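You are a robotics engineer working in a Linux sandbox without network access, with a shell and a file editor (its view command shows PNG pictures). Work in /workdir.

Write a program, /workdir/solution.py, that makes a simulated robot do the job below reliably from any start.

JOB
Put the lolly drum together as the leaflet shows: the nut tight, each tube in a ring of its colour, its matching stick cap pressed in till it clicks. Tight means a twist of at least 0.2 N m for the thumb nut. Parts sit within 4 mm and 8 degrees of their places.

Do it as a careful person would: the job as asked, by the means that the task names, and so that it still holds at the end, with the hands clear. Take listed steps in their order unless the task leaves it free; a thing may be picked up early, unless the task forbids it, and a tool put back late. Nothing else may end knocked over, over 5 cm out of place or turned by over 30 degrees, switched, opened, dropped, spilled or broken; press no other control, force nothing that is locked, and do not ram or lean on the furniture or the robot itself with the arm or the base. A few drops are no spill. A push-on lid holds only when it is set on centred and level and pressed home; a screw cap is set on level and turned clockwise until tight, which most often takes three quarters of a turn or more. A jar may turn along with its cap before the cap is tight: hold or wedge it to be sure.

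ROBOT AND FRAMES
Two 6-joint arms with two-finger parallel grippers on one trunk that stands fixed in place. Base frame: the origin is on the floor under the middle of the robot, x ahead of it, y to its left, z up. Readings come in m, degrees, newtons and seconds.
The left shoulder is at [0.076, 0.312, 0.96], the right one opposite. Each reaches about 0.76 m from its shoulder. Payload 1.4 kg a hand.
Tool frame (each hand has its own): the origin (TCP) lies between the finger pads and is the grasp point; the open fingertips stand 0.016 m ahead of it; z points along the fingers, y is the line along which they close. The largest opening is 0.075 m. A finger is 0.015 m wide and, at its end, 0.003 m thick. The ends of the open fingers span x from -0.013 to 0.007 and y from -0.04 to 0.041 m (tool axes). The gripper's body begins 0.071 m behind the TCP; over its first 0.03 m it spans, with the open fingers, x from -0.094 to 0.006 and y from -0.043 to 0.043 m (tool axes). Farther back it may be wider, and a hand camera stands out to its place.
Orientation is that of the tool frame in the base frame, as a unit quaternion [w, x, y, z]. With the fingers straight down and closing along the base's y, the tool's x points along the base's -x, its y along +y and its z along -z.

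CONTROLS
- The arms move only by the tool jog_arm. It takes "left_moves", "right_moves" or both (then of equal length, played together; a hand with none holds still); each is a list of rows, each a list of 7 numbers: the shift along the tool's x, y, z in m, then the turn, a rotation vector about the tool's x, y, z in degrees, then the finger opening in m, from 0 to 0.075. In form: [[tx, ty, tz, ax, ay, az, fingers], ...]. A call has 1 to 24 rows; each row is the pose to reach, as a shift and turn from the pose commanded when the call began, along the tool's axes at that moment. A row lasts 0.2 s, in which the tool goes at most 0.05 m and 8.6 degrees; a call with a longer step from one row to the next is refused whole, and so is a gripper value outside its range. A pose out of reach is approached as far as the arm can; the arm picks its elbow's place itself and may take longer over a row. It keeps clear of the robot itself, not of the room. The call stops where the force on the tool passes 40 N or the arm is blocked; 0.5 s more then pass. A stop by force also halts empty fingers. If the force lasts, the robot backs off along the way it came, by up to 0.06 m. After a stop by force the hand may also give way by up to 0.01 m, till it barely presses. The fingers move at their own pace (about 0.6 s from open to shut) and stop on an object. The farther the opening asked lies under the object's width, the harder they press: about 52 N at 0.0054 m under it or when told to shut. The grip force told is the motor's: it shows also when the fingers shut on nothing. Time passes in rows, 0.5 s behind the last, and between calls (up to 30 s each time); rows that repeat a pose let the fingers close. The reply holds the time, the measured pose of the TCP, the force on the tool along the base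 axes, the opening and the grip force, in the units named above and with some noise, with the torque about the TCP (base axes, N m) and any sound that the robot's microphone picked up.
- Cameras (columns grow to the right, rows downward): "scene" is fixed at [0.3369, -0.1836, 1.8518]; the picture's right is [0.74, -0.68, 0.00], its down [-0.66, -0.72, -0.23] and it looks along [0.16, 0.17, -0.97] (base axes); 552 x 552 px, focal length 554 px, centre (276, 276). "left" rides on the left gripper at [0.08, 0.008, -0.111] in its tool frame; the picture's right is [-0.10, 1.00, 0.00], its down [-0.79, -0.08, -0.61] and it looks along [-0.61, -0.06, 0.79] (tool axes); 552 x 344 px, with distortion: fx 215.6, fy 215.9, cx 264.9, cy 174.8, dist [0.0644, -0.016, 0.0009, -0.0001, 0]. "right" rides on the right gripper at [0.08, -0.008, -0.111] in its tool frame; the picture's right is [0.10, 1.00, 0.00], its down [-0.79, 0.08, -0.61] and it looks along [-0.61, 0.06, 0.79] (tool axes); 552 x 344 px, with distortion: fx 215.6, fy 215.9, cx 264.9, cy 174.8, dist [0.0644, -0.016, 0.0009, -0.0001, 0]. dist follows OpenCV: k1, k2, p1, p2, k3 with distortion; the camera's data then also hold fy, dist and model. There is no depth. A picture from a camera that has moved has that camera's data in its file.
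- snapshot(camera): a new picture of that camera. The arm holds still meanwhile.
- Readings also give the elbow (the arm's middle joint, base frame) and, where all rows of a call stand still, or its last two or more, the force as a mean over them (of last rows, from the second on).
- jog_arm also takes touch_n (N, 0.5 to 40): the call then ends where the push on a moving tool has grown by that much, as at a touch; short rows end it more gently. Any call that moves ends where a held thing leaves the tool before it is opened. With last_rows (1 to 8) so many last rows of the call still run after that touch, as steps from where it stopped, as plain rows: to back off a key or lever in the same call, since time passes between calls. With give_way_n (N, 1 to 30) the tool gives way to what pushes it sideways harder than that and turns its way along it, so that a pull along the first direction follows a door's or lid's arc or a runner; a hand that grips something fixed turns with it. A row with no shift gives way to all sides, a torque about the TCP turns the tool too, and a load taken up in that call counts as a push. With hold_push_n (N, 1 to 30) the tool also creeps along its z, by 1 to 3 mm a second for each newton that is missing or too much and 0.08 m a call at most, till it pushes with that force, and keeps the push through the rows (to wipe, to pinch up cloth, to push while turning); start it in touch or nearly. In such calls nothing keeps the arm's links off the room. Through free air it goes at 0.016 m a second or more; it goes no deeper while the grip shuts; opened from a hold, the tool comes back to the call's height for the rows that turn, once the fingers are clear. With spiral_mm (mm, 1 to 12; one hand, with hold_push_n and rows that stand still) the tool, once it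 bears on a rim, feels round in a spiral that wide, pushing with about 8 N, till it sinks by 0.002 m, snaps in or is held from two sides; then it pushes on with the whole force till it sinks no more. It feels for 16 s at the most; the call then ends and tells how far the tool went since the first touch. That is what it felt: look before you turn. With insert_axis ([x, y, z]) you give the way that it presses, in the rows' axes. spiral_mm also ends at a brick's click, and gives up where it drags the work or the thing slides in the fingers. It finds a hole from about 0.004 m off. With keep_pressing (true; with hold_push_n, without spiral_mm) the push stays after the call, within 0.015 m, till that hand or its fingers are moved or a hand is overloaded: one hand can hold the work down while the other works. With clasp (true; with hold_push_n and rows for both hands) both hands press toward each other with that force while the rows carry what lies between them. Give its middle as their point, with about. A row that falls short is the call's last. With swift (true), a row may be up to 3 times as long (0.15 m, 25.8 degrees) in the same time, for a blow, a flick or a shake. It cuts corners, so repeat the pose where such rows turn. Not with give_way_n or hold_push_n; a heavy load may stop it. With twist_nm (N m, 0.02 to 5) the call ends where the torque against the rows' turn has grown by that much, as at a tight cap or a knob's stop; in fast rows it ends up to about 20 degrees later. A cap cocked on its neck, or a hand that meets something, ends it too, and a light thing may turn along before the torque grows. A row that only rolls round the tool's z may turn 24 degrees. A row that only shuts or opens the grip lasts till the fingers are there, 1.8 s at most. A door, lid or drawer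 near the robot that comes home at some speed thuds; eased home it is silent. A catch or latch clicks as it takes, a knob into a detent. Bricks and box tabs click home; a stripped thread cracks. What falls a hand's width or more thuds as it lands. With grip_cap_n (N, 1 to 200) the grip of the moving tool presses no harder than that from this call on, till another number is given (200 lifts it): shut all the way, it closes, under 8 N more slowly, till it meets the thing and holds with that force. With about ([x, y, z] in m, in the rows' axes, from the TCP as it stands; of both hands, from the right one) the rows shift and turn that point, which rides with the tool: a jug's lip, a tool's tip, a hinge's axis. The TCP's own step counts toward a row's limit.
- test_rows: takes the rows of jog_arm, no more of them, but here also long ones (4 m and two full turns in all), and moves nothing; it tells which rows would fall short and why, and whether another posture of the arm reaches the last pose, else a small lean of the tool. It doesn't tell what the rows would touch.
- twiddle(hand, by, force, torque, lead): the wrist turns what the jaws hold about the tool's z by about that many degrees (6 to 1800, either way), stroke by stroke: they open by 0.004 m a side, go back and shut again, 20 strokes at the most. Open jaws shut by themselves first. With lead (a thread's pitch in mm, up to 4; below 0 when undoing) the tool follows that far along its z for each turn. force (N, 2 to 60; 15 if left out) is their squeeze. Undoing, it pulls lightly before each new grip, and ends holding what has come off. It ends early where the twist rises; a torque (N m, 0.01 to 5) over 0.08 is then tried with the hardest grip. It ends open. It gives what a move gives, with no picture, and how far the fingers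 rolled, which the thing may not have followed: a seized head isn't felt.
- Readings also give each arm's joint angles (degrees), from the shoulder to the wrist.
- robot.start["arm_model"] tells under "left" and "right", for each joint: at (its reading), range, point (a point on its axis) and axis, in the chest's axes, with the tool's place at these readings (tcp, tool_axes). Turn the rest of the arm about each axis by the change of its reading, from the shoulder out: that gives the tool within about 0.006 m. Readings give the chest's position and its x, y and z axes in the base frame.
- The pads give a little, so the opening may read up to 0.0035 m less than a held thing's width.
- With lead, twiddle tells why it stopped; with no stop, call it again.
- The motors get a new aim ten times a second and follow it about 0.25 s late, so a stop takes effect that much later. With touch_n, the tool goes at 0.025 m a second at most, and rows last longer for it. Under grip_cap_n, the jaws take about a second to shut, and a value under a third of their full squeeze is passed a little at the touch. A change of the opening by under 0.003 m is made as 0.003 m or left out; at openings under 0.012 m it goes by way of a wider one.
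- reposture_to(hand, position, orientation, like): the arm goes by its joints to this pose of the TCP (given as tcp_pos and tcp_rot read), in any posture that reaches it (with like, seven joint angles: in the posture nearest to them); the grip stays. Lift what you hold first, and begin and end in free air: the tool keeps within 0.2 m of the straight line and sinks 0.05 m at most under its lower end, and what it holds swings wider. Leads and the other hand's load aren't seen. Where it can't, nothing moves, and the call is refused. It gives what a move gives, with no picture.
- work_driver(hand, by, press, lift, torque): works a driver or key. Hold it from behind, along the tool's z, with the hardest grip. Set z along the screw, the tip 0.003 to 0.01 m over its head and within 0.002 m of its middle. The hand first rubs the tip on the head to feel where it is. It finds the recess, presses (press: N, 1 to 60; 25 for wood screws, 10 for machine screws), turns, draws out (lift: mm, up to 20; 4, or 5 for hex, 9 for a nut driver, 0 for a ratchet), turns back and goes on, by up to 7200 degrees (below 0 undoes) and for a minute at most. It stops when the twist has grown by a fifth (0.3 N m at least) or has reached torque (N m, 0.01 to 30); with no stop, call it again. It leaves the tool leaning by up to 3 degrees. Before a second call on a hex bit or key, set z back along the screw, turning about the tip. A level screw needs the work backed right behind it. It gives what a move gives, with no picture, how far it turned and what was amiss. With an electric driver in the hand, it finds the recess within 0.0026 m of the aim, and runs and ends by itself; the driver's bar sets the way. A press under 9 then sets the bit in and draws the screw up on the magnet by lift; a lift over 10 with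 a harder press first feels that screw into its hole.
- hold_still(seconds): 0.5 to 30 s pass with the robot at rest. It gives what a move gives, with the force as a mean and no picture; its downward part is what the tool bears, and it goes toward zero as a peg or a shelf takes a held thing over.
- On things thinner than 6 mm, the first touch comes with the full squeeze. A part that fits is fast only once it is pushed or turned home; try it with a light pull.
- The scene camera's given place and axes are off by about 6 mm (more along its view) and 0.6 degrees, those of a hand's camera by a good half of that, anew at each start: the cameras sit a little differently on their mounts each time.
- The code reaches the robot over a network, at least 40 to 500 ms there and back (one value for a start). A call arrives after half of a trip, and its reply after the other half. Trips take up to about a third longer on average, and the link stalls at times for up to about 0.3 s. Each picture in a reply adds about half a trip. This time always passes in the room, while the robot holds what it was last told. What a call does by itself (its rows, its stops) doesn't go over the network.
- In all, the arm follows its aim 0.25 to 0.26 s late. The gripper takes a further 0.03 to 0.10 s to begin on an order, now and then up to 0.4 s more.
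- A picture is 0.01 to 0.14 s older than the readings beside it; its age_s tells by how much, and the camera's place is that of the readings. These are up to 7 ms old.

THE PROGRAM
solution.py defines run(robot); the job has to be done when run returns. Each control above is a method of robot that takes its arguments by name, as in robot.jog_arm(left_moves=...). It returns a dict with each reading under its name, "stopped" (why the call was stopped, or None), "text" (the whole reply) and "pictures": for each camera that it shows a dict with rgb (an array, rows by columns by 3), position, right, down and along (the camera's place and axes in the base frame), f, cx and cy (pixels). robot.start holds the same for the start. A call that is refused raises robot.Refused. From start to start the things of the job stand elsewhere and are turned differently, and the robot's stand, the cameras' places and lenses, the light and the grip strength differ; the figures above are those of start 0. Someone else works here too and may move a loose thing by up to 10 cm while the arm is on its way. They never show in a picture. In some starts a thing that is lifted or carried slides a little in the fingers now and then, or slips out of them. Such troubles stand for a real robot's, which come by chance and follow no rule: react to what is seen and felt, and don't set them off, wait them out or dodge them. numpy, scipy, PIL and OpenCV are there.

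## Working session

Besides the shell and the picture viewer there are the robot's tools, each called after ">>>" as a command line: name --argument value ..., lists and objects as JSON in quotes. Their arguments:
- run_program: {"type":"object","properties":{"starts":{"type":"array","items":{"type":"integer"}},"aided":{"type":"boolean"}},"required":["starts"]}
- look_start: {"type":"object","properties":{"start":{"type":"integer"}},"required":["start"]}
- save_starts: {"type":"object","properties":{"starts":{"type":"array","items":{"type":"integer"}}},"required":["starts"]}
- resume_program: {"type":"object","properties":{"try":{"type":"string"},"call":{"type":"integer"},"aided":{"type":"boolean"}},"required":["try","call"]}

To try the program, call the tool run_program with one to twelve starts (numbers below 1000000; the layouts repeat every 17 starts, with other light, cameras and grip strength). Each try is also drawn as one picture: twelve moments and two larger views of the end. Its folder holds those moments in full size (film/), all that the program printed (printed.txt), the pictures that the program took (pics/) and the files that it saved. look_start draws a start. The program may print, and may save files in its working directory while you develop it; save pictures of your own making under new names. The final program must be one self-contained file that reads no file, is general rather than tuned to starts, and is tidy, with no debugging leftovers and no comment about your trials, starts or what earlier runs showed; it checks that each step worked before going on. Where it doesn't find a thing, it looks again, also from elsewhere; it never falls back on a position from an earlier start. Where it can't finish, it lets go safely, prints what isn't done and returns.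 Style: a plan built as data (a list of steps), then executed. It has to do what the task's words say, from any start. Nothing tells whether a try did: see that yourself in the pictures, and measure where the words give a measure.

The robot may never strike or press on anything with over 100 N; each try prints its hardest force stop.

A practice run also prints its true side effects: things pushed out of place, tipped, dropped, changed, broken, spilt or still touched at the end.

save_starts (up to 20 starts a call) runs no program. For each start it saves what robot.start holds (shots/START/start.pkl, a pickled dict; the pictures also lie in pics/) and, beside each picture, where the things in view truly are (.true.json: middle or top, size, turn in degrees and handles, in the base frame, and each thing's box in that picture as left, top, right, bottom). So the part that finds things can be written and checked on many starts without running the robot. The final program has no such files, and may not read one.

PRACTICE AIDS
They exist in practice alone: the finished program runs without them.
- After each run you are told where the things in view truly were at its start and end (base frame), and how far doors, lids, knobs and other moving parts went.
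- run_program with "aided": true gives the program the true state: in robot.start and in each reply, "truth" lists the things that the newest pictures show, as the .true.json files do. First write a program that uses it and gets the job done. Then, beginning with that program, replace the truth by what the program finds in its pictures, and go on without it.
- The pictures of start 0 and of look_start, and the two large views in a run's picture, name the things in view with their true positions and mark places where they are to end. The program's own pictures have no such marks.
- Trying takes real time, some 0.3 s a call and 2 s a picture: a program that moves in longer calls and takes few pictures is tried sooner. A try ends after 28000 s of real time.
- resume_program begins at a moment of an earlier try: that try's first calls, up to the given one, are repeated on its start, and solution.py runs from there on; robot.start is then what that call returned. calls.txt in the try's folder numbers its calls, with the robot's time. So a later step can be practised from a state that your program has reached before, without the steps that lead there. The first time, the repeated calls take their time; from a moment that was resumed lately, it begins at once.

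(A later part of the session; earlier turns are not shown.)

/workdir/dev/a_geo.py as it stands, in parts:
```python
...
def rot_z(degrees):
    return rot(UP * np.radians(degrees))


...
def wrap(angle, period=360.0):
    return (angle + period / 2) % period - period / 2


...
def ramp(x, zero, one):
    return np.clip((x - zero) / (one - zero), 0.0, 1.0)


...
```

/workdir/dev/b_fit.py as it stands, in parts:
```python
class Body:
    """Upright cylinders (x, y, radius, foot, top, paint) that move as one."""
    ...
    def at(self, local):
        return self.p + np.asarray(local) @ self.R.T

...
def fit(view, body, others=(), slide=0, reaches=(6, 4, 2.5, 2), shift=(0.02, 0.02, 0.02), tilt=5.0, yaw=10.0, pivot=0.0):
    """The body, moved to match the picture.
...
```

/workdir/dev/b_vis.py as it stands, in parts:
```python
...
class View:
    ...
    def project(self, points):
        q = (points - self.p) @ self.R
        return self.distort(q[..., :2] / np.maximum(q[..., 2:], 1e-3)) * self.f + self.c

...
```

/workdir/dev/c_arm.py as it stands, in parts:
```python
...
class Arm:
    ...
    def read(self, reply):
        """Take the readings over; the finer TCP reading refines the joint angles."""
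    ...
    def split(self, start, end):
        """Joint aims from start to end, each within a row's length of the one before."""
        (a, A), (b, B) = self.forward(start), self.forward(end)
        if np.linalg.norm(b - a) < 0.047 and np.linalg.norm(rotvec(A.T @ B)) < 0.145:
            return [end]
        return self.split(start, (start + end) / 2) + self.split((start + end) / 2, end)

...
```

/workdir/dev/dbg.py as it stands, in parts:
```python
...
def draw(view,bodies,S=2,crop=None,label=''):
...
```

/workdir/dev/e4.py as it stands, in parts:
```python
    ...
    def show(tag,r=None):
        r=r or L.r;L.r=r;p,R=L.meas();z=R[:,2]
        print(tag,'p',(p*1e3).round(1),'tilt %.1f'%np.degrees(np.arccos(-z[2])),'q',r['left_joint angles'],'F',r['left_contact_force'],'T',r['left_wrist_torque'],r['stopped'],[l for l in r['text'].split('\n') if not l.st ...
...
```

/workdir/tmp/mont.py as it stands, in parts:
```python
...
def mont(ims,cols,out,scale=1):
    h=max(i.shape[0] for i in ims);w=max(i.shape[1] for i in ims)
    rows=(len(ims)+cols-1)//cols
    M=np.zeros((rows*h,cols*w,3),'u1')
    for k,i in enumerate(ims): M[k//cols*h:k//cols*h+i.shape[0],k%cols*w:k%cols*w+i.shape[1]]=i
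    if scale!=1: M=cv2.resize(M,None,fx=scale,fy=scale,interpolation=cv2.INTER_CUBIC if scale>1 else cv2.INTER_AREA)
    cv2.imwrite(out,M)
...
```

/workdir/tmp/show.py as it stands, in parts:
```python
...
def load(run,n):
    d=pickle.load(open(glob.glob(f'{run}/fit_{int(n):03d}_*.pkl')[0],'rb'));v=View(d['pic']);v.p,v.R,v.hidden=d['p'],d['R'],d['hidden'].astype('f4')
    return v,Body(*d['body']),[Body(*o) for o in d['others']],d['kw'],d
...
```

```bash
cd /workdir && cat tmp/sum.py tmp/lg.sh tmp/show2.py tmp/show.py tmp/lib.py dev/dbg.py; ls runs; du -sh runs; df -h . | tail -1; nproc
```

```text
import sys,glob,re,numpy as np
def vec(s): return np.array([float(x) for x in s.split()])
for d in sorted(glob.glob(f'/workdir/runs/{sys.argv[1]}_start*'),key=lambda d:int(d.split('start')[1])):
    try: L=open(d+'/log.txt').read().split('\n')
    except: continue
    step='';ev=[];snap=[];f=None;sits=[];tsits=[];hand=[];tw=[];n=0;weak=[];land=0;gap=None
    for l in L:
        c=l[1:l.find(' ')]
        m=re.search(r'===== (\d+) (\S+)',l)
        if m: step=m[1]
        if 'TROUBLE' in l: ev.append(f'{c}/s{step}:'+l.split('TROUBLE ')[1][:34])
        if 'STOP' in l: ev.append(f'{c}/s{step}:STOP '+re.sub(r'stopped in row|; the comm.*|\(|\)| hand|the ','',l.split('STOP ')[1])[:34])
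        m=re.search(r'pressed (\d+)',l)
        if m: f=m[1];n+=1
        if 'cap sits' in l: snap.append(f);sits.append(vec(re.search(r'sits \[([^\]]*)',l)[1])[2])
        if 'tube sits' in l: tsits.append(vec(re.search(r'sits \[([^\]]*)',l)[1])[2])
        if 'EXTRA' in l and 'snap' not in l: ev.append(f'{c}/s{step}:'+l.split('EXTRA ')[1][:40])
        m=re.search(r'in hand \[([^\]]*)\] (\S+)',l)
        if m and np.linalg.norm(vec(m[1]))>4.5 and (not hand or hand[-1][0]!=step): hand.append((step,c,m[1].split(),m[2]))
        m=re.search(r'stroke (\d+).*\[([^\]]*)\]$',l)
        if m: tw.append((int(m[1]),vec(m[2])[2]))
        m=re.search(r'nut gap \[([^\]]*)',l)
        if m: gap=vec(m[1])[2]
        land+='landed' in l
    print('##',d.split('start')[1],'snaps',sum('snap' in l for l in L),'F',','.join(snap),'cap',*sits,'| tube',*tsits,'| landings',land,'| strokes',tw[-1][0]+1 if tw else 0,'tw',*[int(t[1]) for t in tw[-4:]],'gap',gap)
    if ev: print('    ',' ; '.join(ev))
    if hand: print('     slid',*[f"s{h[0]}@{h[1]}({','.join(h[2])};{h[3]})" for h in hand])
#!/bin/bash
# tmp/lg.sh RUN from to [pattern to drop]
cut -c1-${W:-200} /workdir/runs/$1/log.txt | awk -F'[][ ]' -v a=$2 -v b=$3 '$2>=a && $2<=b' | grep -v "STATE\|EXTRA" | grep -v "${4:-zzzz}" | sed 's/  */ /g'
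# python3 tmp/show2.py cols scale run:n1+n2 ...
exec(open('/workdir/tmp/show.py').read().split("if __name__")[0])
ims=[]
for g in sys.argv[3:]:
    run,ns=g.split(':');bs=[]
    for n in ns.split('+'):
        v,b,o,kw,d=load('/workdir/runs/'+run.replace('_','_start'),n);bs.append(fit(v,b,o,**kw))
    im=draw(v,bs,2,label=g)
    cs,_=cv2.findContours(cv2.resize(v.hidden.astype('u1'),None,fx=2,fy=2),cv2.RETR_LIST,cv2.CHAIN_APPROX_NONE);cv2.drawContours(im,cs,-1,(0,200,200),1)
    ims.append(im[:520] if im.shape[0]<700 else im)
mont(ims,int(sys.argv[1]),'/workdir/tmp/a.png',float(sys.argv[2])/2)
# python3 tmp/show.py RUNDIR cols scale n1 n2+n3 ...   overlays of logged fits -> tmp/a.png
exec(open('/workdir/tmp/lib.py').read())
import glob
def load(run,n):
    d=pickle.load(open(glob.glob(f'{run}/fit_{int(n):03d}_*.pkl')[0],'rb'));v=View(d['pic']);v.p,v.R,v.hidden=d['p'],d['R'],d['hidden'].astype('f4')
    return v,Body(*d['body']),[Body(*o) for o in d['others']],d['kw'],d
if __name__=='__main__':
    run=sys.argv[1];S=float(sys.argv[3]);ims=[]
    for g in sys.argv[4:]:
        bs=[]
        for n in g.split('+'):
            v,b,o,kw,d=load(run,n);bs.append(fit(v,b,o,**kw))
        im=draw(v,bs,2,label=g)
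        cs,_=cv2.findContours(cv2.resize(v.hidden.astype('u1'),None,fx=2,fy=2),cv2.RETR_LIST,cv2.CHAIN_APPROX_NONE);cv2.drawContours(im,cs,-1,(0,200,200),1)
        ims.append(im[:520] if im.shape[0]<700 else im)
    mont(ims,int(sys.argv[2]),'/workdir/tmp/a.png',S/2)
import sys,pickle,json,os,time;sys.path[:0]=['/workdir/dev','/workdir/tmp']
from dbg import draw,mont,calib
for f in ('a_geo','b_vis','b_fit','b_parts','c_arm'):
    if os.path.exists(f'/workdir/dev/{f}.py'): exec(compile(open(f'/workdir/dev/{f}.py').read(),f,'exec'))
def shots():
    for s in sorted(map(int,os.listdir('/workdir/shots'))):
        yield s,pickle.load(open(f'/workdir/shots/{s}/start.pkl','rb')),json.load(open(f'/workdir/shots/{s}/pics/000_scene.true.json'))['things']
import sys;sys.path[:0]=['/workdir/dev','/workdir/tmp']
import numpy as np,cv2,pickle
from mont import mont
np.set_printoptions(precision=4,suppress=True,linewidth=200)
def draw(view,bodies,S=2,crop=None,label=''):
    im=cv2.resize(np.clip(view.rgb*255,0,255).astype('u1')[:,:,::-1].copy(),None,fx=S,fy=S,interpolation=cv2.INTER_CUBIC)
    allp=[]
    for b in bodies:
        if hasattr(b,'dbg'):
            pts,n,i,o,t,w,m=b.dbg
        else:
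            pts,n,i,o=b.outline(view);w=np.zeros(len(pts));m=w
        px=view.project(b.at(pts));allp.append(px)
        for p,ww,mm in zip(px,w,m):
            c=(255,255,255) if ww>0.3 and abs(mm)<1 else ((255,0,255) if ww>0.3 else (255,0,0))
            x,y=np.round((p+0.5)*S-0.5).astype(int)
            cv2.rectangle(im,(x,y),(x+(S>1),y+(S>1)),c,-1)
    if crop:
        a=np.concatenate(allp);c=((a.min(0)+a.max(0))/2*S).astype(int) if len(a) else np.array([100,100])
        w,h=crop
        im=cv2.copyMakeBorder(im,h,h,w,w,0)[c[1]+h//2:c[1]+h//2+h,c[0]+w//2:c[0]+w//2+w].copy()
    cv2.putText(im,label,(4,14),0,0.5,(0,255,255),1)
    return im
def calib(make,dims,free,items,fit,rounds=((8,6,4),(6,4),(4,2.5),(2.5,2),(2,2)),prior=0.01,**kw):
    """items: list of (view,body[,others]); joint fit of dims + poses"""
    from scipy.spatial.transform import Rotation
    for reaches in rounds:
        A=np.eye(len(free))/prior**2;g=np.zeros(len(free))
        for it in items:
            v,b=it[:2];o=it[2] if len(it)>2 else ()
            b.pieces=make(**dims);b.__dict__.update(fit(v,b,o,reaches=reaches,**kw).__dict__)
            if b.seen<8: continue
            pts,n,i,o_,t,w,m=b.dbg;own=b.owner
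            P=np.array([p[:5] for p in b.pieces])[own]
            u=(pts[:,:2]-P[:,:2])/P[:,2:3];fr=(pts[:,2]-P[:,3])/(P[:,4]-P[:,3])
            def across(d,dp=np.zeros(6)):
                Q=np.array([p[:5] for p in make(**d)])[own]
                X=np.c_[Q[:,:2]+u*Q[:,2:3],Q[:,3]+fr*(Q[:,4]-Q[:,3])]
                return np.sum(v.project(b.p+dp[:3]+X@(Rotation.from_rotvec(dp[3:]).as_matrix()@b.R).T)*n,1)
            a0=across(dims);m=t-a0
            Jd=np.stack([(across({**dims,k:dims[k]+1e-5})-a0)/1e-5 for k in free],1)
            Jp=np.stack([(across(dims,e)-a0)/1e-5 for e in 1e-5*np.eye(6)],1)
            w=w/(1+(m/(reaches[-1]/1.5))**2)**2
            sh=kw.get('shift',(.02,)*3);ti=kw.get('tilt',5)
            Hp=Jp.T@(Jp*w[:,None])+np.diag(1/np.array([*sh,*np.radians([ti,ti,10])])**2);X=Jd.T@(Jp*w[:,None])
            A+=Jd.T@(Jd*w[:,None])-X@np.linalg.solve(Hp,X.T);g+=Jd.T@(w*m)-X@np.linalg.solve(Hp,Jp.T@(w*m))
        st=np.linalg.solve(A,g)
        for k,s in zip(free,st): dims[k]+=s
    print({k:round(float(dims[k])*1e3,2) for k in dims},'sd',(np.sqrt(np.diag(np.linalg.inv(A)))*1e3).round(2))
    return dims
002_start1
003_start0
004_start0
005_start0
005_start10
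005_start5
006_start6
007_start7
008_start7
011_start7
012_start7
013_start7
014_start7
015_start1
015_start2
015_start3
016_start1
016_start4
016_start8
016_start9
017_start9
018_start11
018_start12
018_start13
018_start14
018_start15
018_start16
018_start17
018_start18
019_start11
019_start12
019_start13
019_start14
019_start16
019_start19
019_start20
019_start21
019_start22
019_start23
2.7G	runs
/dev/vda        252G  4.4G   77G   6% /
2
```

View /workdir/start0/pics/000_scene.png

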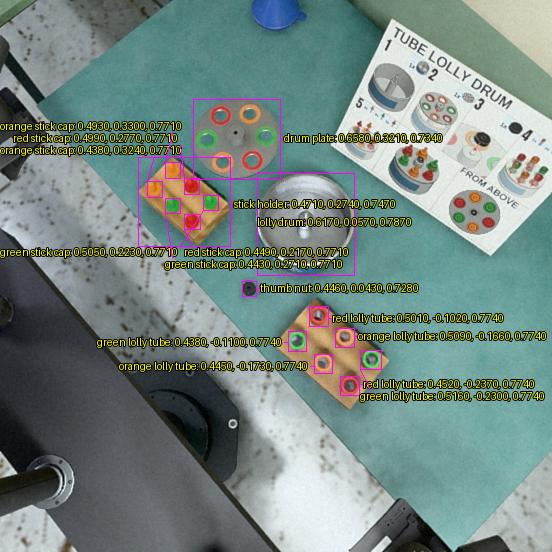

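```bash
cd /workdir && python3 tmp/sum.py 019; W=170 tmp/lg.sh 019_start21 0 60 | head -70
```

```text
## 11 snaps 6 F 12,12,16,12,19,19 cap -0.3 0.1 -0.4 0.2 -0.9 -0.3 | tube 0.6 -0.6 -0.3 0.7 0.6 0.9 | landings 7 | strokes 17 tw 8 7 36 56 gap -0.5
## 12 snaps 6 F 16,12,12,12,25,25 cap -0.2 -0.9 -0.9 -0.4 0.2 -1.4 | tube 0.3 -0.3 0.3 -0.1 0.1 0.9 | landings 8 | strokes 16 tw 13 8 25 73 gap -0.8
## 13 snaps 6 F 16,16,16,16,22,16 cap -0.4 -0.4 -0.3 -0.7 -0.5 -0.8 | tube 0.6 0.5 0.5 0.6 0.7 1.4 | landings 7 | strokes 16 tw 8 8 39 66 gap -0.5
## 14 snaps 6 F 22,12,12,12,12,16 cap -0.2 -0.9 0.3 -1.0 -1.0 -1.4 | tube 0.3 -0.0 -0.2 0.5 0.6 0.2 | landings 7 | strokes 15 tw 0 13 11 60 gap -1.1
## 16 snaps 2 F 28,19 cap -0.0 -0.7 | tube 0.3 -0.3 0.3 -0.2 0.7 1.1 | landings 7 | strokes 16 tw 8 11 4 44 gap -0.5
     366/s12:STOP  6 left: arm was blocked ; 367/s12:STOP  6 left: arm was blocked ; 368/s12:STOP  10 left: arm was blocked ; 413/s14:a thing is not where it was expect ; 420/s14:a thing is not where it was expect ; 427/s14:a thing is not where it was expect
## 19 snaps 6 F 22,22,12,19,12,8 cap -0.7 -0.5 -1.6 -1.2 -1.4 -0.2 | tube 0.3 -0.6 -0.2 -0.2 0.3 0.3 | landings 8 | strokes 14 tw 6 7 11 53 gap -0.9
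## 20 snaps 5 F 19,16,16,32,12,19 cap 0.1 -0.7 -0.2 0.6 -1.0 -0.6 | tube -0.2 0.1 0.3 0.1 0.3 0.4 | landings 7 | strokes 14 tw 5 11 7 46 gap -1.2
     469/s15:STOP  6 left: arm was blocked
## 21 snaps 0 F  cap | tube | landings 0 | strokes 0 tw gap None
     16/s1:a thing is not where it was expect ; 27/s1:a thing is not where it was expect ; 35/s1:a thing is not where it was expect
## 22 snaps 0 F  cap | tube | landings 0 | strokes 0 tw gap None
     10/s1:a thing is not where it was expect ; 75/s4:a thing is not where it was expect ; 89/s4:a thing is not where it was expect ; 94/s4:a thing is not where it was expect
## 23 snaps 6 F 28,16,19,12,25,19 cap 0.2 -1.0 -0.2 -1.5 -1.0 -1.6 | tube 0.8 0.8 -0.1 0.5 0.6 0.8 | landings 12 | strokes 16 tw 12 15 11 45 gap -0.6
     466/s12:STOP  6 left: arm was blocked ; 467/s12:STOP  7 left: arm was blocked
     slid s7@239(5.1,0.5,7.2;0.5)
[0 0s] ===== 0 survey 0
[3 5s] survey drum [598. 24. 720.] 0.0 1.13
[3 5s] survey plate [672. 278. 720.] -93.0 0.84
[3 5s] survey tubes [ 486. -224. 720.] -96.0 0.65
[3 5s] tubes ['red', 'orange', 'green', 'green', 'orange', 'red']
[3 5s] survey caps [482. 264. 720.] -87.0 0.46
[3 5s] caps ['orange', 'red', 'green', 'orange', 'green', 'red']
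[3 5s] survey nut [428. 28. 720.] 0.0 1.26
[3 5s] ===== 1 fit_plate 0
[5 11s] fit 1 shiny 3 seen 220 sup 0.65 moved [ 4.1 14.6 11. ] turn [-0.2 -2.7 -0. ]
[5 11s] fit 2 shiny 3 seen 214 sup 0.63 moved [ 0.1 0. -0. ] turn [ 0. -0. -0.]
[5 11s] choose left [672. 278. 744.] [ 47.8 -39.5 44. 0. ] ahead -2
[7 17s] fit 3 steel 15 seen 603 sup 0.96 moved [-5. 3.9 1.5] turn [-0.6 -0.4 -1.5]
[9 20s] fit 4 steel 15 seen 852 sup 0.96 moved [0.8 0.3 0.5] turn [-0. -0. 0.]
[12 25s] shut [ 1.9 -0.1 1.4] 0.0367 [6.4 0.1 0. ]
[14 27s] fit 5 shiny 3 seen 231 sup 0.67 moved [-0.4 0.4 0.2] turn [ 0.3 0.4 -0. ]
[14 27s] fit 6 shiny 3 seen 231 sup 0.67 moved [ 0. 0. -0.] turn [-0. -0. 0.]
[16 32s] fit 7 steel 15 seen 177 sup 0.41 moved [-18.7 19.1 4.9] turn [2.7 2.5 4.8]
[16 32s] fit 8 steel 15 seen 174 sup 0.41 moved [-19.7 17.7 5.4] turn [2.5 2.5 5.1]
[16 32s] TROUBLE a thing is not where it was expected
[17 32s] ===== 1 fit_plate 1
[20 42s] survey drum [598. 24. 720.] 0.0 1.15
[20 42s] survey tubes [ 486. -224. 720.] -96.00000000000001 0.79
[20 42s] survey caps [482. 264. 720.] -87.0 0.71
[22 48s] fit 9 shiny 3 seen 231 sup 0.67 moved [-4.1 13.3 8.2] turn [-0.4 -0.5 -0. ]
[22 48s] fit 10 shiny 3 seen 231 sup 0.67 moved [ 0. 0. -0.] turn [0. 0. 0.]
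[24 53s] fit 11 steel 15 seen 200 sup 0.46 moved [-18.7 20.3 5.9] turn [3.5 3.6 5.5]
[24 53s] fit 12 steel 15 seen 190 sup 0.44 moved [-17.6 22.2 5.4] turn [3.7 3.6 5.2]
[24 53s] plate off [-21.6 20.7 68. ] [-24.9 22.1] [-3.5 -4.2 -5.6] 0
[27 57s] fit 13 steel 15 seen 199 sup 0.39 moved [ 6.9 3.3 -5.4] turn [ 0.5 -1.1 -4.5]
[27 57s] fit 14 steel 15 seen 180 sup 0.36 moved [ 5.3 8.9 -6.4] turn [ 2.2 -0. 0.1]
[27 57s] TROUBLE a thing is not where it was expected
[28 57s] ===== 1 fit_plate 2
[31 68s] survey drum [598. 24. 720.] 0.0 1.16
[31 68s] survey tubes [ 486. -224. 720.] -96.00000000000001 0.79
[31 68s] survey caps [482. 264. 720.] -90.0 0.72
[33 74s] fit 15 shiny 3 seen 242 sup 0.70 moved [-6.2 15.5 8.3] turn [-0. 0.1 -0. ]
[33 74s] fit 16 shiny 3 seen 241 sup 0.70 moved [ 0. 0.1 -0. ] turn [ 0. 0. -0.]
[35 79s] fit 17 steel 15 seen 191 sup 0.45 moved [-16.6 23. 4.5] turn [3.1 3.4 4. ]
[35 79s] fit 18 steel 15 seen 190 sup 0.45 moved [-16.4 23.2 4.5] turn [3.1 3.4 3.9]
[35 79s] TROUBLE a thing is not where it was expected
```

```bash
cd /workdir && python3 tmp/show2.py 2 1.4 019_21:7 019_20:7 019_11:7 019_12:7 && ls runs/019_start21 | head -30
```

```text
calls.txt
film
film.png
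fit_001_005.pkl
fit_002_005.pkl
fit_003_007.pkl
fit_004_009.pkl
fit_005_014.pkl
fit_006_014.pkl
fit_007_016.pkl
fit_008_016.pkl
fit_009_022.pkl
fit_010_022.pkl
fit_011_024.pkl
fit_012_024.pkl
fit_013_027.pkl
fit_014_027.pkl
fit_015_033.pkl
fit_016_033.pkl
fit_017_035.pkl
fit_018_035.pkl
log.txt
pics
printed.txt
solution.py
state_0.pkl
```

View /workdir/tmp/a.png

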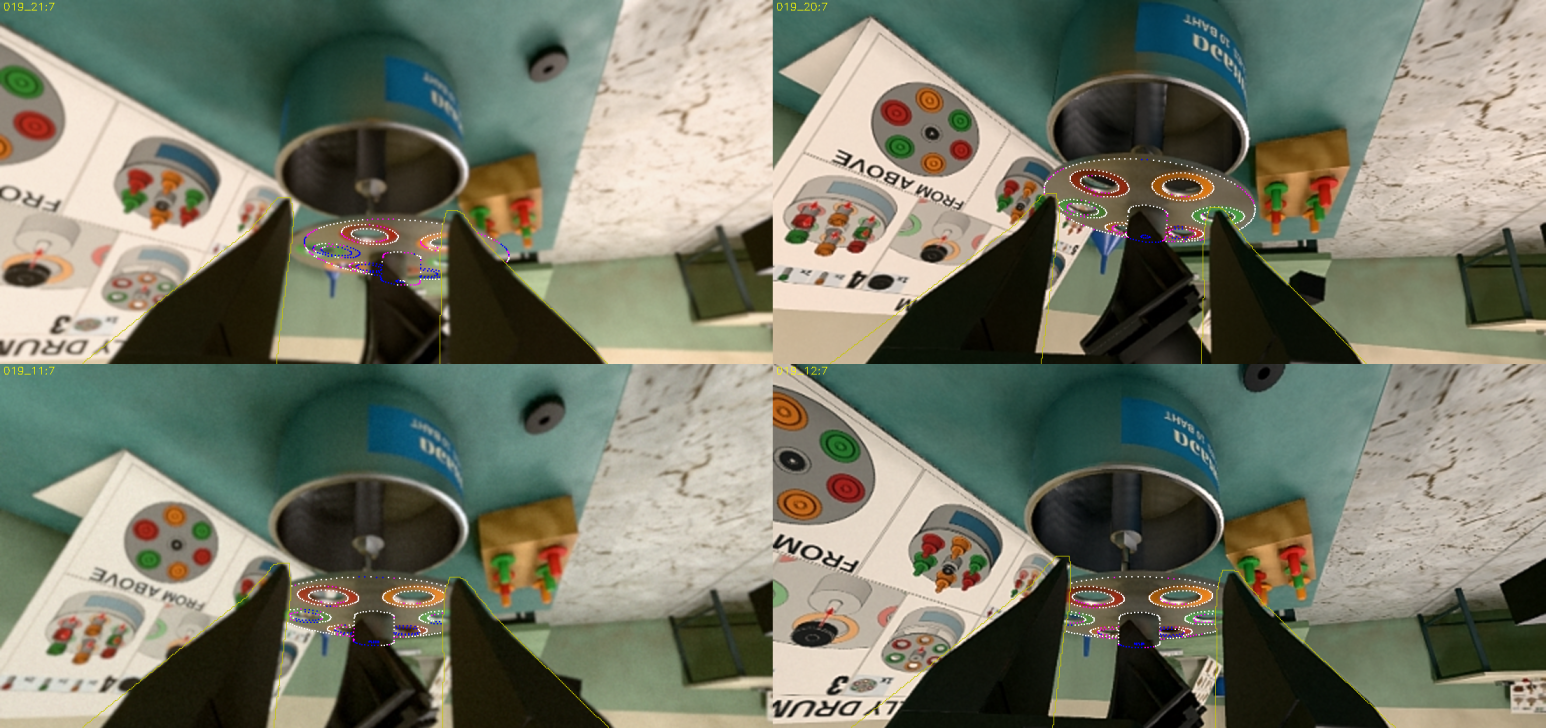

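```bash
cd /workdir && cat > tmp/g1.py <<'EOF'
exec(open('/workdir/tmp/show.py').read().split("if __name__")[0])
for run,n in (('019_start21',7),('019_start21',11),('019_start21',17)):
    v,b,o,kw,d=load('/workdir/runs/'+run,n)
    print(run,n,kw,'cam',v.p,'guess',b.p,b.yaw)
    for dy in (-24,-12,0,12,24):
      row=[]
      for dd in (-0.025,0,0.025):
        ray=(b.p-v.p)/np.linalg.norm(b.p-v.p)
        g=Body(b.pieces,b.p+dd*ray,rot_z(dy)@b.R)
        t=time.time();f=fit(v,g,o,slide=40,reaches=(10,8,6,4,2.5,2))
        row.append('%.2f %s %5.1f'%(f.support,((f.p-b.p)*1e3).round(0),wrap(f.yaw-b.yaw)))
      print(dy,*row,'%.2fs'%(time.time()-t))
EOF
python3 tmp/g1.py
```

```text
019_start21 7 {'slide': 40, 'reaches': (8, 6, 4, 2.5, 2)} cam [ 0.4727 -0.2207  0.974 ] guess [0.5863 0.0395 0.8851] -90.20476791981812
-24 0.57 [-10.   0.   8.]  -8.7 0.34 [12.  4.  2.] -25.9 0.35 [14.  6.  1.] -26.1 0.07s
-12 0.68 [-9.  8.  6.]  -7.6 0.68 [-9.  8.  6.]  -7.6 0.67 [-8.  8.  6.]  -7.6 0.08s
0 0.39 [-29. -20.  14.]   0.8 0.41 [-20.  18.   5.]   5.1 0.40 [-16.  24.   3.]   4.1 0.08s
12 0.31 [-47. -22.  12.]  16.7 0.27 [-10.   1.   4.]  17.2 0.25 [-3. 21.  0.]  19.6 0.08s
24 0.30 [37. 20. -4.]  19.7 0.25 [-11.  -9.   7.]  22.9 0.25 [-11.  -6.   6.]  23.2 0.08s
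019_start21 11 {'slide': 40, 'reaches': (8, 6, 4, 2.5, 2)} cam [ 0.4724 -0.2189  0.9731] guess [0.589  0.0391 0.883 ] -89.36695968416491
-24 0.34 [-14. -35.  16.] -17.2 0.32 [16.  4.  2.] -28.9 0.32 [17.  6.  2.] -28.8 0.08s
-12 0.69 [-8. 11.  6.]  -7.9 0.70 [-8. 11.  6.]  -7.9 0.69 [-7. 11.  6.]  -7.9 0.08s
0 0.37 [-32. -22.  16.]   2.0 0.44 [-18.  22.   5.]   5.1 0.44 [-15.  27.   4.]   4.2 0.08s
12 0.32 [-51. -23.  14.]  19.2 0.32 [-38.   2.   7.]  16.7 0.23 [-8.  5.  6.]  20.7 0.08s
24 0.28 [27. -4.  3.]  16.8 0.26 [-13. -12.   9.]  22.8 0.27 [-13.  -8.   5.]  20.5 0.08s
019_start21 17 {'slide': 40, 'reaches': (8, 6, 4, 2.5, 2)} cam [ 0.4725 -0.2209  0.9714] guess [0.5917 0.0402 0.8841] -89.96710200471345
-24 0.33 [-16. -43.  18.] -19.1 0.34 [ 8. -2.  5.] -25.9 0.33 [10.  1.  4.] -26.3 0.08s
-12 0.71 [-7. 12.  6.]  -8.1 0.71 [-7. 12.  6.]  -8.1 0.71 [-7. 13.  6.]  -8.1 0.08s
0 0.36 [-35. -17.  13.]   5.4 0.45 [-16.  23.   4.]   3.8 0.45 [-16.  24.   4.]   3.8 0.08s
12 0.34 [-41.  -6.   9.]  12.4 0.33 [-41.   0.   7.]  17.3 0.35 [-36.   6.   6.]  14.5 0.08s
24 0.26 [27. -0.  3.]  17.1 0.29 [-17. -15.   9.]  24.4 0.26 [-9. -2.  7.]  24.2 0.08s
```

```bash
cd /workdir && grep -h -B3 -A6 "STOP" runs/014_start7/log.txt runs/018_start12/log.txt | cut -c1-220 | head -60; echo; W=170 tmp/lg.sh 019_start22 0 100 "stroke" | head -90
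```

```text
[351] fit 62 orange 3 seen 109 sup 0.78 moved [ 0.3  0.1 -0.5] turn [-0.1 -0.  -0. ]
[353] fit 63 orange 3 seen 143 sup 0.84 moved [ 0.9 -0.4 -0.9] turn [-0.1  0.  -0. ]
[358] shut 0.0327 [-0.  -0.6 -0.1] [7.1 2.9 0. ]
[359] STOP stopped in row 9 (right hand): the held thing left the tool; the commanded pose is now the measured one
[359] lifted 0.0 [ 0.5  0.2 -0.9]
[362] fit 64 orange 3 seen 34 sup 0.23 moved [ 2.7 -0.6  2.3] turn [-1.   0.1 -0. ]
[362] fit 65 steel 15 seen 248 sup 0.89 moved [ 0.3  0.5 -1.5] turn [-0.2 -0.1  0.2]
[362] in hand [-3.2 -1.7 -0.7] 1.4069586530360925
[362] foot off [ 1.3 -2.1 25.2] [([0.556, -0.208, 0.774], -85.0, 0), ([0.522, 0.046, 0.792], -54.0, 0)] [([0.551, -0.013, 0.826], 176.0, 0)]
[366] fit 66 orange 3 seen 42 sup 0.26 moved [-3.3 -1.8 -2.9] turn [0.5 0.4 0. ]
--
[7 17s] fit 3 steel 15 seen 656 sup 0.96 moved [  6.  -16.6  -6.7] turn [-1.   3.1 -0.1]
[9 19s] fit 4 steel 15 seen 835 sup 0.94 moved [1.9 1.3 0.7] turn [-0.  -0.   0.1]
[12 24s] shut [ 0.1  0.  -0.4] 0.0365 [0.2 0.3 1.5]
[13 26s] STOP stopped in row 6 (left hand): the held thing left the tool; the commanded pose is now the measured one
[13 26s] TROUBLE the part did not come up with the hand
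[14 26s] ===== 1 fit_plate 1
[21 41s] survey drum [600.  70. 720.] 0.0 1.15
[21 41s] survey plate [644. 328. 720.] -102.0 0.9
[21 41s] survey tubes [ 498. -188.  720.] -66.0 0.68
[21 41s] survey caps [458. 292. 720.] -84.0 0.72

[0 0s] ===== 0 survey 0
[3 5s] survey drum [576. 36. 720.] 0.0 1.12
[3 5s] survey plate [672. 264. 720.] -90.0 0.81
[3 5s] survey tubes [ 506. -228. 720.] -75.0 0.57
[3 5s] tubes ['red', 'orange', 'green', 'green', 'orange', 'red']
[3 5s] survey caps [484. 246. 720.] -105.0 0.49
[3 5s] caps ['orange', 'red', 'green', 'orange', 'green', 'red']
[3 5s] survey nut [440. 46. 720.] 0.0 1.33
[3 5s] ===== 1 fit_plate 0
[5 10s] fit 1 shiny 3 seen 191 sup 0.56 moved [-12. 13.7 10.1] turn [ 1.9 1.6 -0. ]
[5 10s] fit 2 shiny 3 seen 193 sup 0.56 moved [-0. 0. -0.] turn [ 0. 0. -0.]
[5 10s] choose left [672. 264. 744.] [ 47.8 -40.9 44. 0. ] ahead -3
[8 17s] fit 3 steel 15 seen 573 sup 0.98 moved [-17. -1.9 -3.2] turn [-0.8 2.3 2.2]
[10 19s] fit 4 steel 15 seen 59 sup 0.07 moved [0.7 1.9 6.3] turn [ -3.1 -1.9 -12.7]
[10 19s] fit 5 steel 15 seen 80 sup 0.09 moved [ 8.8 -2.4 15.4] turn [-3.3 1.4 -1.6]
[10 19s] TROUBLE a thing is not where it was expected
[11 19s] ===== 1 fit_plate 1
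[15 31s] survey drum [576. 36. 720.] 0.0 1.11
[15 31s] survey plate [714. 314. 720.] -90.0 0.8
[15 31s] survey tubes [ 506. -228. 720.] -75.0 0.69
[15 31s] survey caps [484. 244. 720.] -105.00000000000001 0.75
[15 31s] survey nut [440. 46. 720.] 0.0 1.33
[17 36s] fit 6 shiny 3 seen 198 sup 0.57 moved [-6.7 5.4 6.7] turn [-0.2 0.1 -0. ]
[17 36s] fit 7 shiny 3 seen 198 sup 0.57 moved [-0. -0. 0.] turn [-0. 0. -0.]
[17 36s] choose left [714. 314. 744.] [ 51.5 -13.8 50. 0. ] ahead 1
[20 43s] fit 8 steel 15 seen 501 sup 0.95 moved [-12.6 -0.8 -3.9] turn [-0. -0.5 2.5]
[22 45s] fit 9 steel 15 seen 870 sup 0.95 moved [ 0.4 -0.4 0.2] turn [-0. -0. -0.1]
[24 48s] shut [-0.2 1.4 1. ] 0.0359 [-4.2 1. 2.1]
[26 50s] fit 10 shiny 3 seen 234 sup 0.68 moved [ 0.4 0.6 -0.2] turn [ 0.2 -0. -0. ]
[26 50s] fit 11 shiny 3 seen 235 sup 0.68 moved [-0. -0. 0.] turn [-0. 0. 0.]
[28 55s] fit 12 steel 15 seen 271 sup 0.62 moved [-1.6 -1. 8.5] turn [0.6 0.4 0.5]
[28 55s] plate off [-5. -1. 73.3] [-8.9 1.2] [-0.5 -1. 0.1] 0
[32 59s] fit 13 steel 15 seen 355 sup 0.70 moved [-1. -2.1 0.1] turn [-0.2 -0.1 -0.2]
[32 59s] plate off [-1.2 -2.6 45.4] [-1.8 -2.3] [ 0.2 -0.6 0.4] 0
[36 62s] fit 14 steel 15 seen 349 sup 0.70 moved [-0.3 -0.1 -0.3] turn [0.1 0.1 0.1]
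[36 62s] plate off [ 0. -0.6 45.2] [-0.5 -0.3] [-0.2 -0.3 -0.1] 0
[37 64s] lowered 16.2 17.2 [-5.8 3.7 -2.2]
[38 64s] fit 15 steel 15 seen 390 sup 0.72 moved [0.9 1.3 0.3] turn [-0.1 -0.1 0. ]
[38 64s] plate off [-2.3 1.4 28.3] [-2.8 1.7] [-1. -1.8 -0.2] 0
[41 66s] fit 16 steel 15 seen 403 sup 0.74 moved [-0. -0.1 -0.9] turn [-0. 0.1 -0. ]
[41 66s] plate off [ 1.1 -0.7 28.6] [ 0.5 -0.4] [-0.2 -0.2 0.1] 0
[42 68s] lowered 15.6 13.5 [-1.7 1.4 -2.1]
[43 68s] fit 17 steel 15 seen 398 sup 0.69 moved [0.6 1.2 0.6] turn [0.3 1.1 0.9]
[43 68s] plate off [-0.5 0.6 15.7] [-1.3 1. ] [-1. -2.2 -0.8] 0
[46 71s] fit 18 steel 15 seen 404 sup 0.70 moved [-0.6 -1. 0.3] turn [ 0. -0. -0.1]
[46 71s] plate off [-0.3 -0.9 17.6] [-1.5 -0.2] [ 0.1 -0.4 -0.1] 0
[47 73s] lowered 23.6 16.6 [-2.8 2.1 -1.8]
[48 73s] fit 19 steel 15 seen 399 sup 0.68 moved [0.9 0.6 0.2] turn [-0. -0.2 0. ]
[48 73s] plate off [0.1 0.1 1.2] seated
[52 82s] ===== 2 take_nut 0
[52 82s] choose left [440. 46. 738.] [43. -3.8 40. 0. ] ahead -34
[54 86s] fit 20 dark 3 seen 51 sup 0.75 moved [-2. 7.7 -5.9] turn [-0. -0. 0.]
[56 88s] fit 21 dark 3 seen 52 sup 0.63 moved [-1.1 0.8 2. ] turn [-0. -0. 0.]
[58 91s] shut [-1. 1.7 -0.7] 0.027 [-1.4 1. 2.4]
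[59 92s] ===== 3 pull_drum 0
[60 98s] choose right [571.1 43.1 841.2] [42. 33.9 42. 0. ] ahead 34
[63 104s] fit 22 steel 15 seen 709 sup 0.93 moved [-3.6 3.2 7.7] turn [ 1.6 -1. 0.4]
[66 109s] hub 0.0369
[67 112s] pulled [ 8.9 2. -2.8] [12.5 4.7 0.6] [ 1.4 -2.2 -1.4]
[71 116s] fit 23 steel 15 seen 584 sup 0.92 moved [ 4.5 -0.3 0.3] turn [ 0.2 -0.1 -2.5]
[71 116s] ===== 4 start_nut 0
[73 122s] choose left [474.1 -2.8 880.3] [ 40.1 -36.2 40.1 0. ] ahead -36
[75 126s] fit 24 steel 15 seen 545 sup 0.90 moved [ 3.5 -0.1 -9.7] turn [-0.3 -0.2 1.5]
[75 126s] fit 25 dark 3 seen 6 sup 0.13 moved [-0.1 -0.1 -0.3] turn [-0. -0.1 -0. ]
[75 126s] fit 26 dark 3 seen 16 sup 0.24 moved [ 2.3 3. -4.3] turn [ 0.4 0.2 -0. ]
[75 126s] TROUBLE a thing is not where it was expected
[76 126s] ===== 4 start_nut 1
[78 131s] survey plate [486. -10. 720.] -89.86848110804218 0.72
[78 131s] survey tubes [ 506. -228. 720.] -75.0 0.69
[78 131s] survey caps [484. 246. 720.] -105.00000000000001 0.77
[78 131s] choose left [486. -10. 874.] [ 40.1 -36.1 40.1 0. ] ahead -36
[80 137s] fit 27 steel 15 seen 537 sup 0.92 moved [-9.2 7.2 -3.4] turn [-0. 0. -0.]
[80 137s] fit 28 dark 3 seen 19 sup 0.41 moved [-0.1 -0.1 0.5] turn [-0.2 0.1 0. ]
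[80 137s] fit 29 dark 3 seen 17 sup 0.25 moved [ 2.2 2.9 -4.4] turn [ 0.4 0.3 -0. ]
[80 137s] in hand [-0.4 -0.2 -0.4] 0.5
[83 140s] fit 30 steel 15 seen 708 sup 0.89 moved [0.9 0.7 0.3] turn [-0. -0. 0.2]
[83 140s] fit 31 dark 3 seen 25 sup 0.57 moved [-0.1 -0.1 0.8] turn [-0.1 0.1 0. ]
[83 140s] in hand [-0.5 -0.1 -0.6] 0.3
[83 140s] off [-1.9 -1.7 3.8] [-2.5 -1.2] T [-4. 0. 40.] tilt 1
[89 145s] fit 32 steel 15 seen 688 sup 0.88 moved [-0.2 -0. 0.3] turn [ 0.1 -0.1 0. ]
[89 145s] fit 33 dark 3 seen 5 sup 0.11 moved [-0.1 -0.1 -0.4] turn [-0. -0. -0.]
[89 145s] fit 34 dark 3 seen 16 sup 0.23 moved [-2.5 -2.9 -4.4] turn [-0. 0.5 -0. ]
[89 145s] TROUBLE a thing is not where it was expected
[90 145s] ===== 4 start_nut 2
[92 150s] survey plate [486. -10. 720.] -92.69098999766354 0.71
[92 150s] survey tubes [ 506. -228. 720.] -75.0 0.69
[92 150s] survey caps [484. 246. 720.] -105.00000000000001 0.77
[92 150s] choose left [486. -10. 874.] [ 40.1 -36.1 40.1 0. ] ahead -36
[94 155s] fit 35 steel 15 seen 545 sup 0.90 moved [-9.2 7.2 -3.2] turn [-0. 0.1 2.8]
[94 155s] fit 36 dark 3 seen 5 sup 0.11 moved [-0.2 -0.2 -0.2] turn [ 0. -0. 0.]
```

```bash
cd /workdir && for s in 11 12 13 14 16 19 20 22 23; do echo "## $s"; grep -A40 "take_nut 0" runs/019_start$s/log.txt | grep "choose left\|shut\|dark 3" | cut -c1-120 | sed 's/  */ /g' | head -8 | tr '\n' ';' | sed 's/moved[^;]*;/;/g; s/\[[0-9]* [0-9]*s\]//g'; echo; grep "sweep" runs/019_start$s/log.txt; done; python3 tmp/show2.py 2 1.4 019_22:21 019_22:27+28 019_20:25+26 019_11:25+26
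```

```text
## 11
 choose left [436. 48. 738.] [ 25.6 -18.8 24. 0. ] ahead -34; fit 14 dark 3 seen 58 sup 0.94 ; fit 15 dark 3 seen 64 sup 0.80 ; shut [ 0.9 -1. 0.3] 0.0288 [-2. 0.8 -0.2]; choose left [471. -4.2 881.8] [ 24.1 -36.5 24.1 0. ] ahead -37; fit 19 dark 3 seen 40 sup 0.77 ; fit 21 dark 3 seen 39 sup 0.75 ; fit 23 dark 3 seen 39 sup 0.76 ;
[79 129s] sweep [  82.   32.   29. -101.]
## 12
 choose left [460. 18. 738.] [ 25.8 -57.7 20. 0. ] ahead -35; fit 14 dark 3 seen 59 sup 0.98 ; fit 15 dark 3 seen 68 sup 0.86 ; shut [ 0.2 -0.3 -0.8] 0.0283 [-5.2 3.5 2.6]; choose left [474.1 40.5 889.2] [ 79.2 -32.1 19.2 0. ] ahead -32; fit 19 dark 3 seen 38 sup 0.76 ; fit 21 dark 3 seen 35 sup 0.71 ; fit 23 dark 3 seen 42 sup 0.84 ;
[91 141s] sweep [  95.   30.   39. -101.]
## 13
 choose left [442. -46. 738.] [ 22. -42.2 22. 0. ] ahead -42; fit 15 dark 3 seen 64 sup 0.98 ; fit 16 dark 3 seen 82 sup 0.98 ; shut [-0.9 -0.1 -2.3] 0.0285 [-2.3 2.5 2.1]; choose left [471.4 1.9 878.8] [ 22. -35.9 22. 0. ] ahead -36; fit 20 dark 3 seen 41 sup 0.80 ; fit 22 dark 3 seen 38 sup 0.73 ; fit 24 dark 3 seen 44 sup 0.85 ;
[81 133s] sweep [ 101.   26.   33. -107.]
## 14
 choose left [420. -34. 738.] [ 20. -42.9 20. 0. ] ahead -43; fit 14 dark 3 seen 62 sup 1.00 ; fit 15 dark 3 seen 77 sup 0.97 ; shut [-0.9 -0.4 0.7] 0.0286 [-0.5 0.7 -0.2]; choose left [484. 34. 873.9] [ 19.6 -32.1 19.6 0. ] ahead -32; fit 19 dark 3 seen 43 sup 0.90 ; fit 21 dark 3 seen 44 sup 0.90 ; fit 23 dark 3 seen 43 sup 0.88 ;
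[90 125s] sweep [ 117.   22.   43. -107.]
## 16
 choose left [454. -32. 738.] [ 24. -40.1 24. 0. ] ahead -40; fit 14 dark 3 seen 59 sup 0.94 ; fit 15 dark 3 seen 69 sup 0.84 ; shut [ 1. -0.6 0.4] 0.0274 [ 0.8 -0.4 0. ]; choose left [469.3 0.5 884.3] [ 24.3 -36.2 24.3 0. ] ahead -36; fit 19 dark 3 seen 37 sup 0.80 ; fit 21 dark 3 seen 30 sup 0.64 ; fit 23 dark 3 seen 30 sup 0.67 ;
[79 136s] sweep [  83.   38.   34. -106.]
## 19
 choose left [412. 10. 738.] [ 18. -39.5 18. 0. ] ahead -39; fit 16 dark 3 seen 59 sup 0.95 ; fit 17 dark 3 seen 72 sup 0.89 ; shut [-0.7 -1.9 -0.9] 0.0292 [ 0.6 -1.9 2.7]; choose left [468.1 24.2 874.8] [ 17.8 -34.1 17.8 0. ] ahead -34; fit 21 dark 3 seen 49 sup 0.94 ; fit 23 dark 3 seen 34 sup 0.67 ; fit 25 dark 3 seen 43 sup 0.83 ;
[123 168s] sweep [ 127.   22.   46. -114.]
## 20
 choose left [426. -70. 738.] [ 16. -45.3 16. 0. ] ahead -45; fit 14 dark 3 seen 60 sup 0.95 ; fit 15 dark 3 seen 68 sup 0.87 ; shut [ 0.7 -0.2 -1.7] 0.028 [-1.4 2.4 1.9]; choose left [488. 48.2 871.6] [ 16.1 -30.5 16.1 0. ] ahead -30; fit 19 dark 3 seen 37 sup 0.79 ; fit 21 dark 3 seen 40 sup 0.85 ; fit 23 dark 3 seen 43 sup 0.91 ;
[102 138s] sweep [ 142.   12.   49. -111.]
## 22
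 choose left [440. 46. 738.] [43. -3.8 40. 0. ] ahead -34; fit 20 dark 3 seen 51 sup 0.75 ; fit 21 dark 3 seen 52 sup 0.63 ; shut [-1. 1.7 -0.7] 0.027 [-1.4 1. 2.4]; choose left [474.1 -2.8 880.3] [ 40.1 -36.2 40.1 0. ] ahead -36; fit 25 dark 3 seen 6 sup 0.13 ; fit 26 dark 3 seen 16 sup 0.24 ; choose left [486. -10. 874.] [ 40.1 -36.1 40.1 0. ] ahead -36;
## 23
 choose left [444. -50. 738.] [ 24.2 -64.8 22. 0. ] ahead -42; fit 13 dark 3 seen 61 sup 1.00 ; fit 14 dark 3 seen 67 sup 0.86 ; shut [ 0.5 -0.9 -0.3] 0.0282 [ 4.1 -1.9 2.2]; choose left [471.4 26.1 887.6] [ 22.1 -33.7 22.1 0. ] ahead -34; fit 18 dark 3 seen 42 sup 0.86 ; fit 20 dark 3 seen 41 sup 0.85 ; fit 22 dark 3 seen 44 sup 0.88 ;
[77 133s] sweep [ 101.   26.   36. -104.]
```

View /workdir/tmp/a.png

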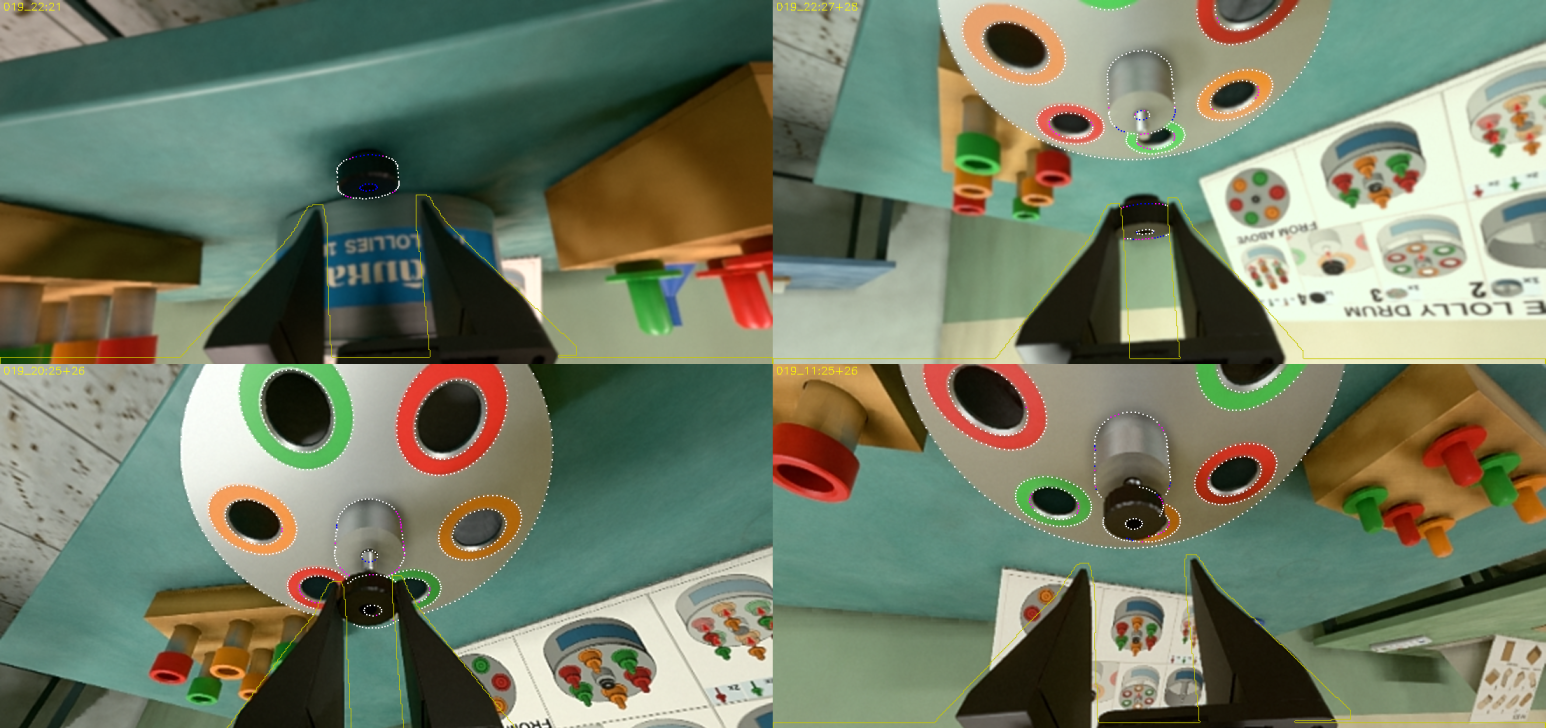

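```bash
cd /workdir && W=150 tmp/lg.sh 019_start16 405 430 | grep -v survey | head -30; grep -n "fit " runs/019_start16/log.txt | awk '$1~/\[41[0-3]/' | head
```

```text
[405 716s] pressed 19 [ -4.2 0.7 -12.1] [-0.2 2.1 22.1]
[409 720s] fit 150 steel 38 seen 307 sup 0.88 moved [-0.9 -1.8 -0.2] turn [ 0.3 -0.2 0.4]
[409 720s] fit 151 red 2 seen 42 sup 0.88 moved [ 0.1 0.2 -0.7] turn [-0. 0. 0.]
[409 720s] cap sits [ 0.1 0.2 -0.7] T [0.5 0.9 2. ] tilt 0
[409 720s] ===== 14 press_cap 0
[409 720s] choose left [534.2 29.4 860. ] [ 34. -29.7 34. 0. ] ahead -30
[409 720s] choose left [436.8 324.9 801.1] [40.8 3.8 34. 0. ] ahead 4
[411 726s] fit 152 orange 10 seen 180 sup 0.74 moved [-2.7 0. -1.5] turn [1. 0.5 0.1]
[413 728s] fit 153 orange 2 seen 9 sup 0.13 moved [0.2 5.6 3.1] turn [-0. 0. -0.]
[413 728s] fit 154 orange 2 seen 17 sup 0.24 moved [-0.1 7.2 -0.3] turn [-0. -0. -0.]
[413 728s] TROUBLE a thing is not where it was expected
[414 728s] ===== 14 press_cap 1
[416 733s] choose left [540.8 25.9 861.6] [ 36. -29.7 36. 0. ] ahead -30
[416 733s] choose left [454.6 329.7 806. ] [36. 4.3 36. 0. ] ahead 4
[418 738s] fit 155 orange 10 seen 192 sup 0.74 moved [-13.1 -6.2 -5.3] turn [ 0.1 -0.1 5.8]
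[420 740s] fit 156 orange 2 seen 17 sup 0.25 moved [ 0. 0.1 -0.5] turn [ 0. -0. 0.]
[420 740s] fit 157 orange 2 seen 6 sup 0.09 moved [ 0. -0.9 0.1] turn [0. 0. 0.]
[420 740s] TROUBLE a thing is not where it was expected
[421 740s] ===== 14 press_cap 2
[423 745s] choose left [540.8 25.9 861.6] [ 36. -29.7 36. 0. ] ahead -30
[423 745s] choose left [449.8 326.6 806. ] [36. 3.9 36. 0. ] ahead 4
[425 750s] fit 158 orange 10 seen 191 sup 0.75 moved [-11.7 -4.2 -5.2] turn [ 0. -0. 3.1]
[427 752s] fit 159 orange 2 seen 17 sup 0.27 moved [ 0. -0.1 0.1] turn [0. 0. 0.]
[427 752s] fit 160 orange 2 seen 17 sup 0.27 moved [ 0. -0.1 0.1] turn [0. 0. 0.]
[427 752s] TROUBLE a thing is not where it was expected
382:[411 726s] fit 152 orange 10 seen 180 sup 0.74 moved [-2.7  0.  -1.5] turn [1.  0.5 0.1]
383:[413 728s] fit 153 orange 2 seen 9 sup 0.13 moved [0.2 5.6 3.1] turn [-0.  0. -0.]
384:[413 728s] fit 154 orange 2 seen 17 sup 0.24 moved [-0.1  7.2 -0.3] turn [-0. -0. -0.]
```

```bash
cd /workdir && cat > tmp/g2.py <<'EOF'
exec(open('/workdir/tmp/show.py').read().split("if __name__")[0])
ims=[]
for n in (152,153,156):
    v,b,o,kw,d=load('/workdir/runs/019_start16',n)
    f=fit(v,b,o,**{**kw,'slide':0 if n>152 else 60})
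    print(n,f.support,f.seen,(f.p-b.p)*1e3)
    ims.append(draw(v,[f],3,crop=(500,420),label=str(n)))
    px=v.project(f.at([[0,0,0.06]]))[0] if n>152 else np.array([276,170])
    for name in ('orange',):
        m=np.repeat(v.maps[name][...,None],3,2);keep=v.rgb;v.rgb=m;ims.append(draw(v,[f],3,crop=(500,420),label=name));v.rgb=keep
    hsv=cv2.cvtColor(v.rgb,cv2.COLOR_RGB2HSV)
    m=np.stack([ramp(hsv[...,0],10,50),hsv[...,1],hsv[...,2]],-1).astype('f4');v.rgb=m;ims.append(draw(v,[f],3,crop=(500,420),label='hsv'))
mont(ims,3,'/workdir/tmp/a.png',1)
EOF
python3 tmp/g2.py
```

```text
152 0.7377049180327869 180 [-2.6568  0.0313 -1.5365]
153 0.1774193548387097 11 [-0.0401 -1.1546 -0.1677]
156 0.26865671641791045 18 [ 0.0163  0.1309 -0.4543]
```

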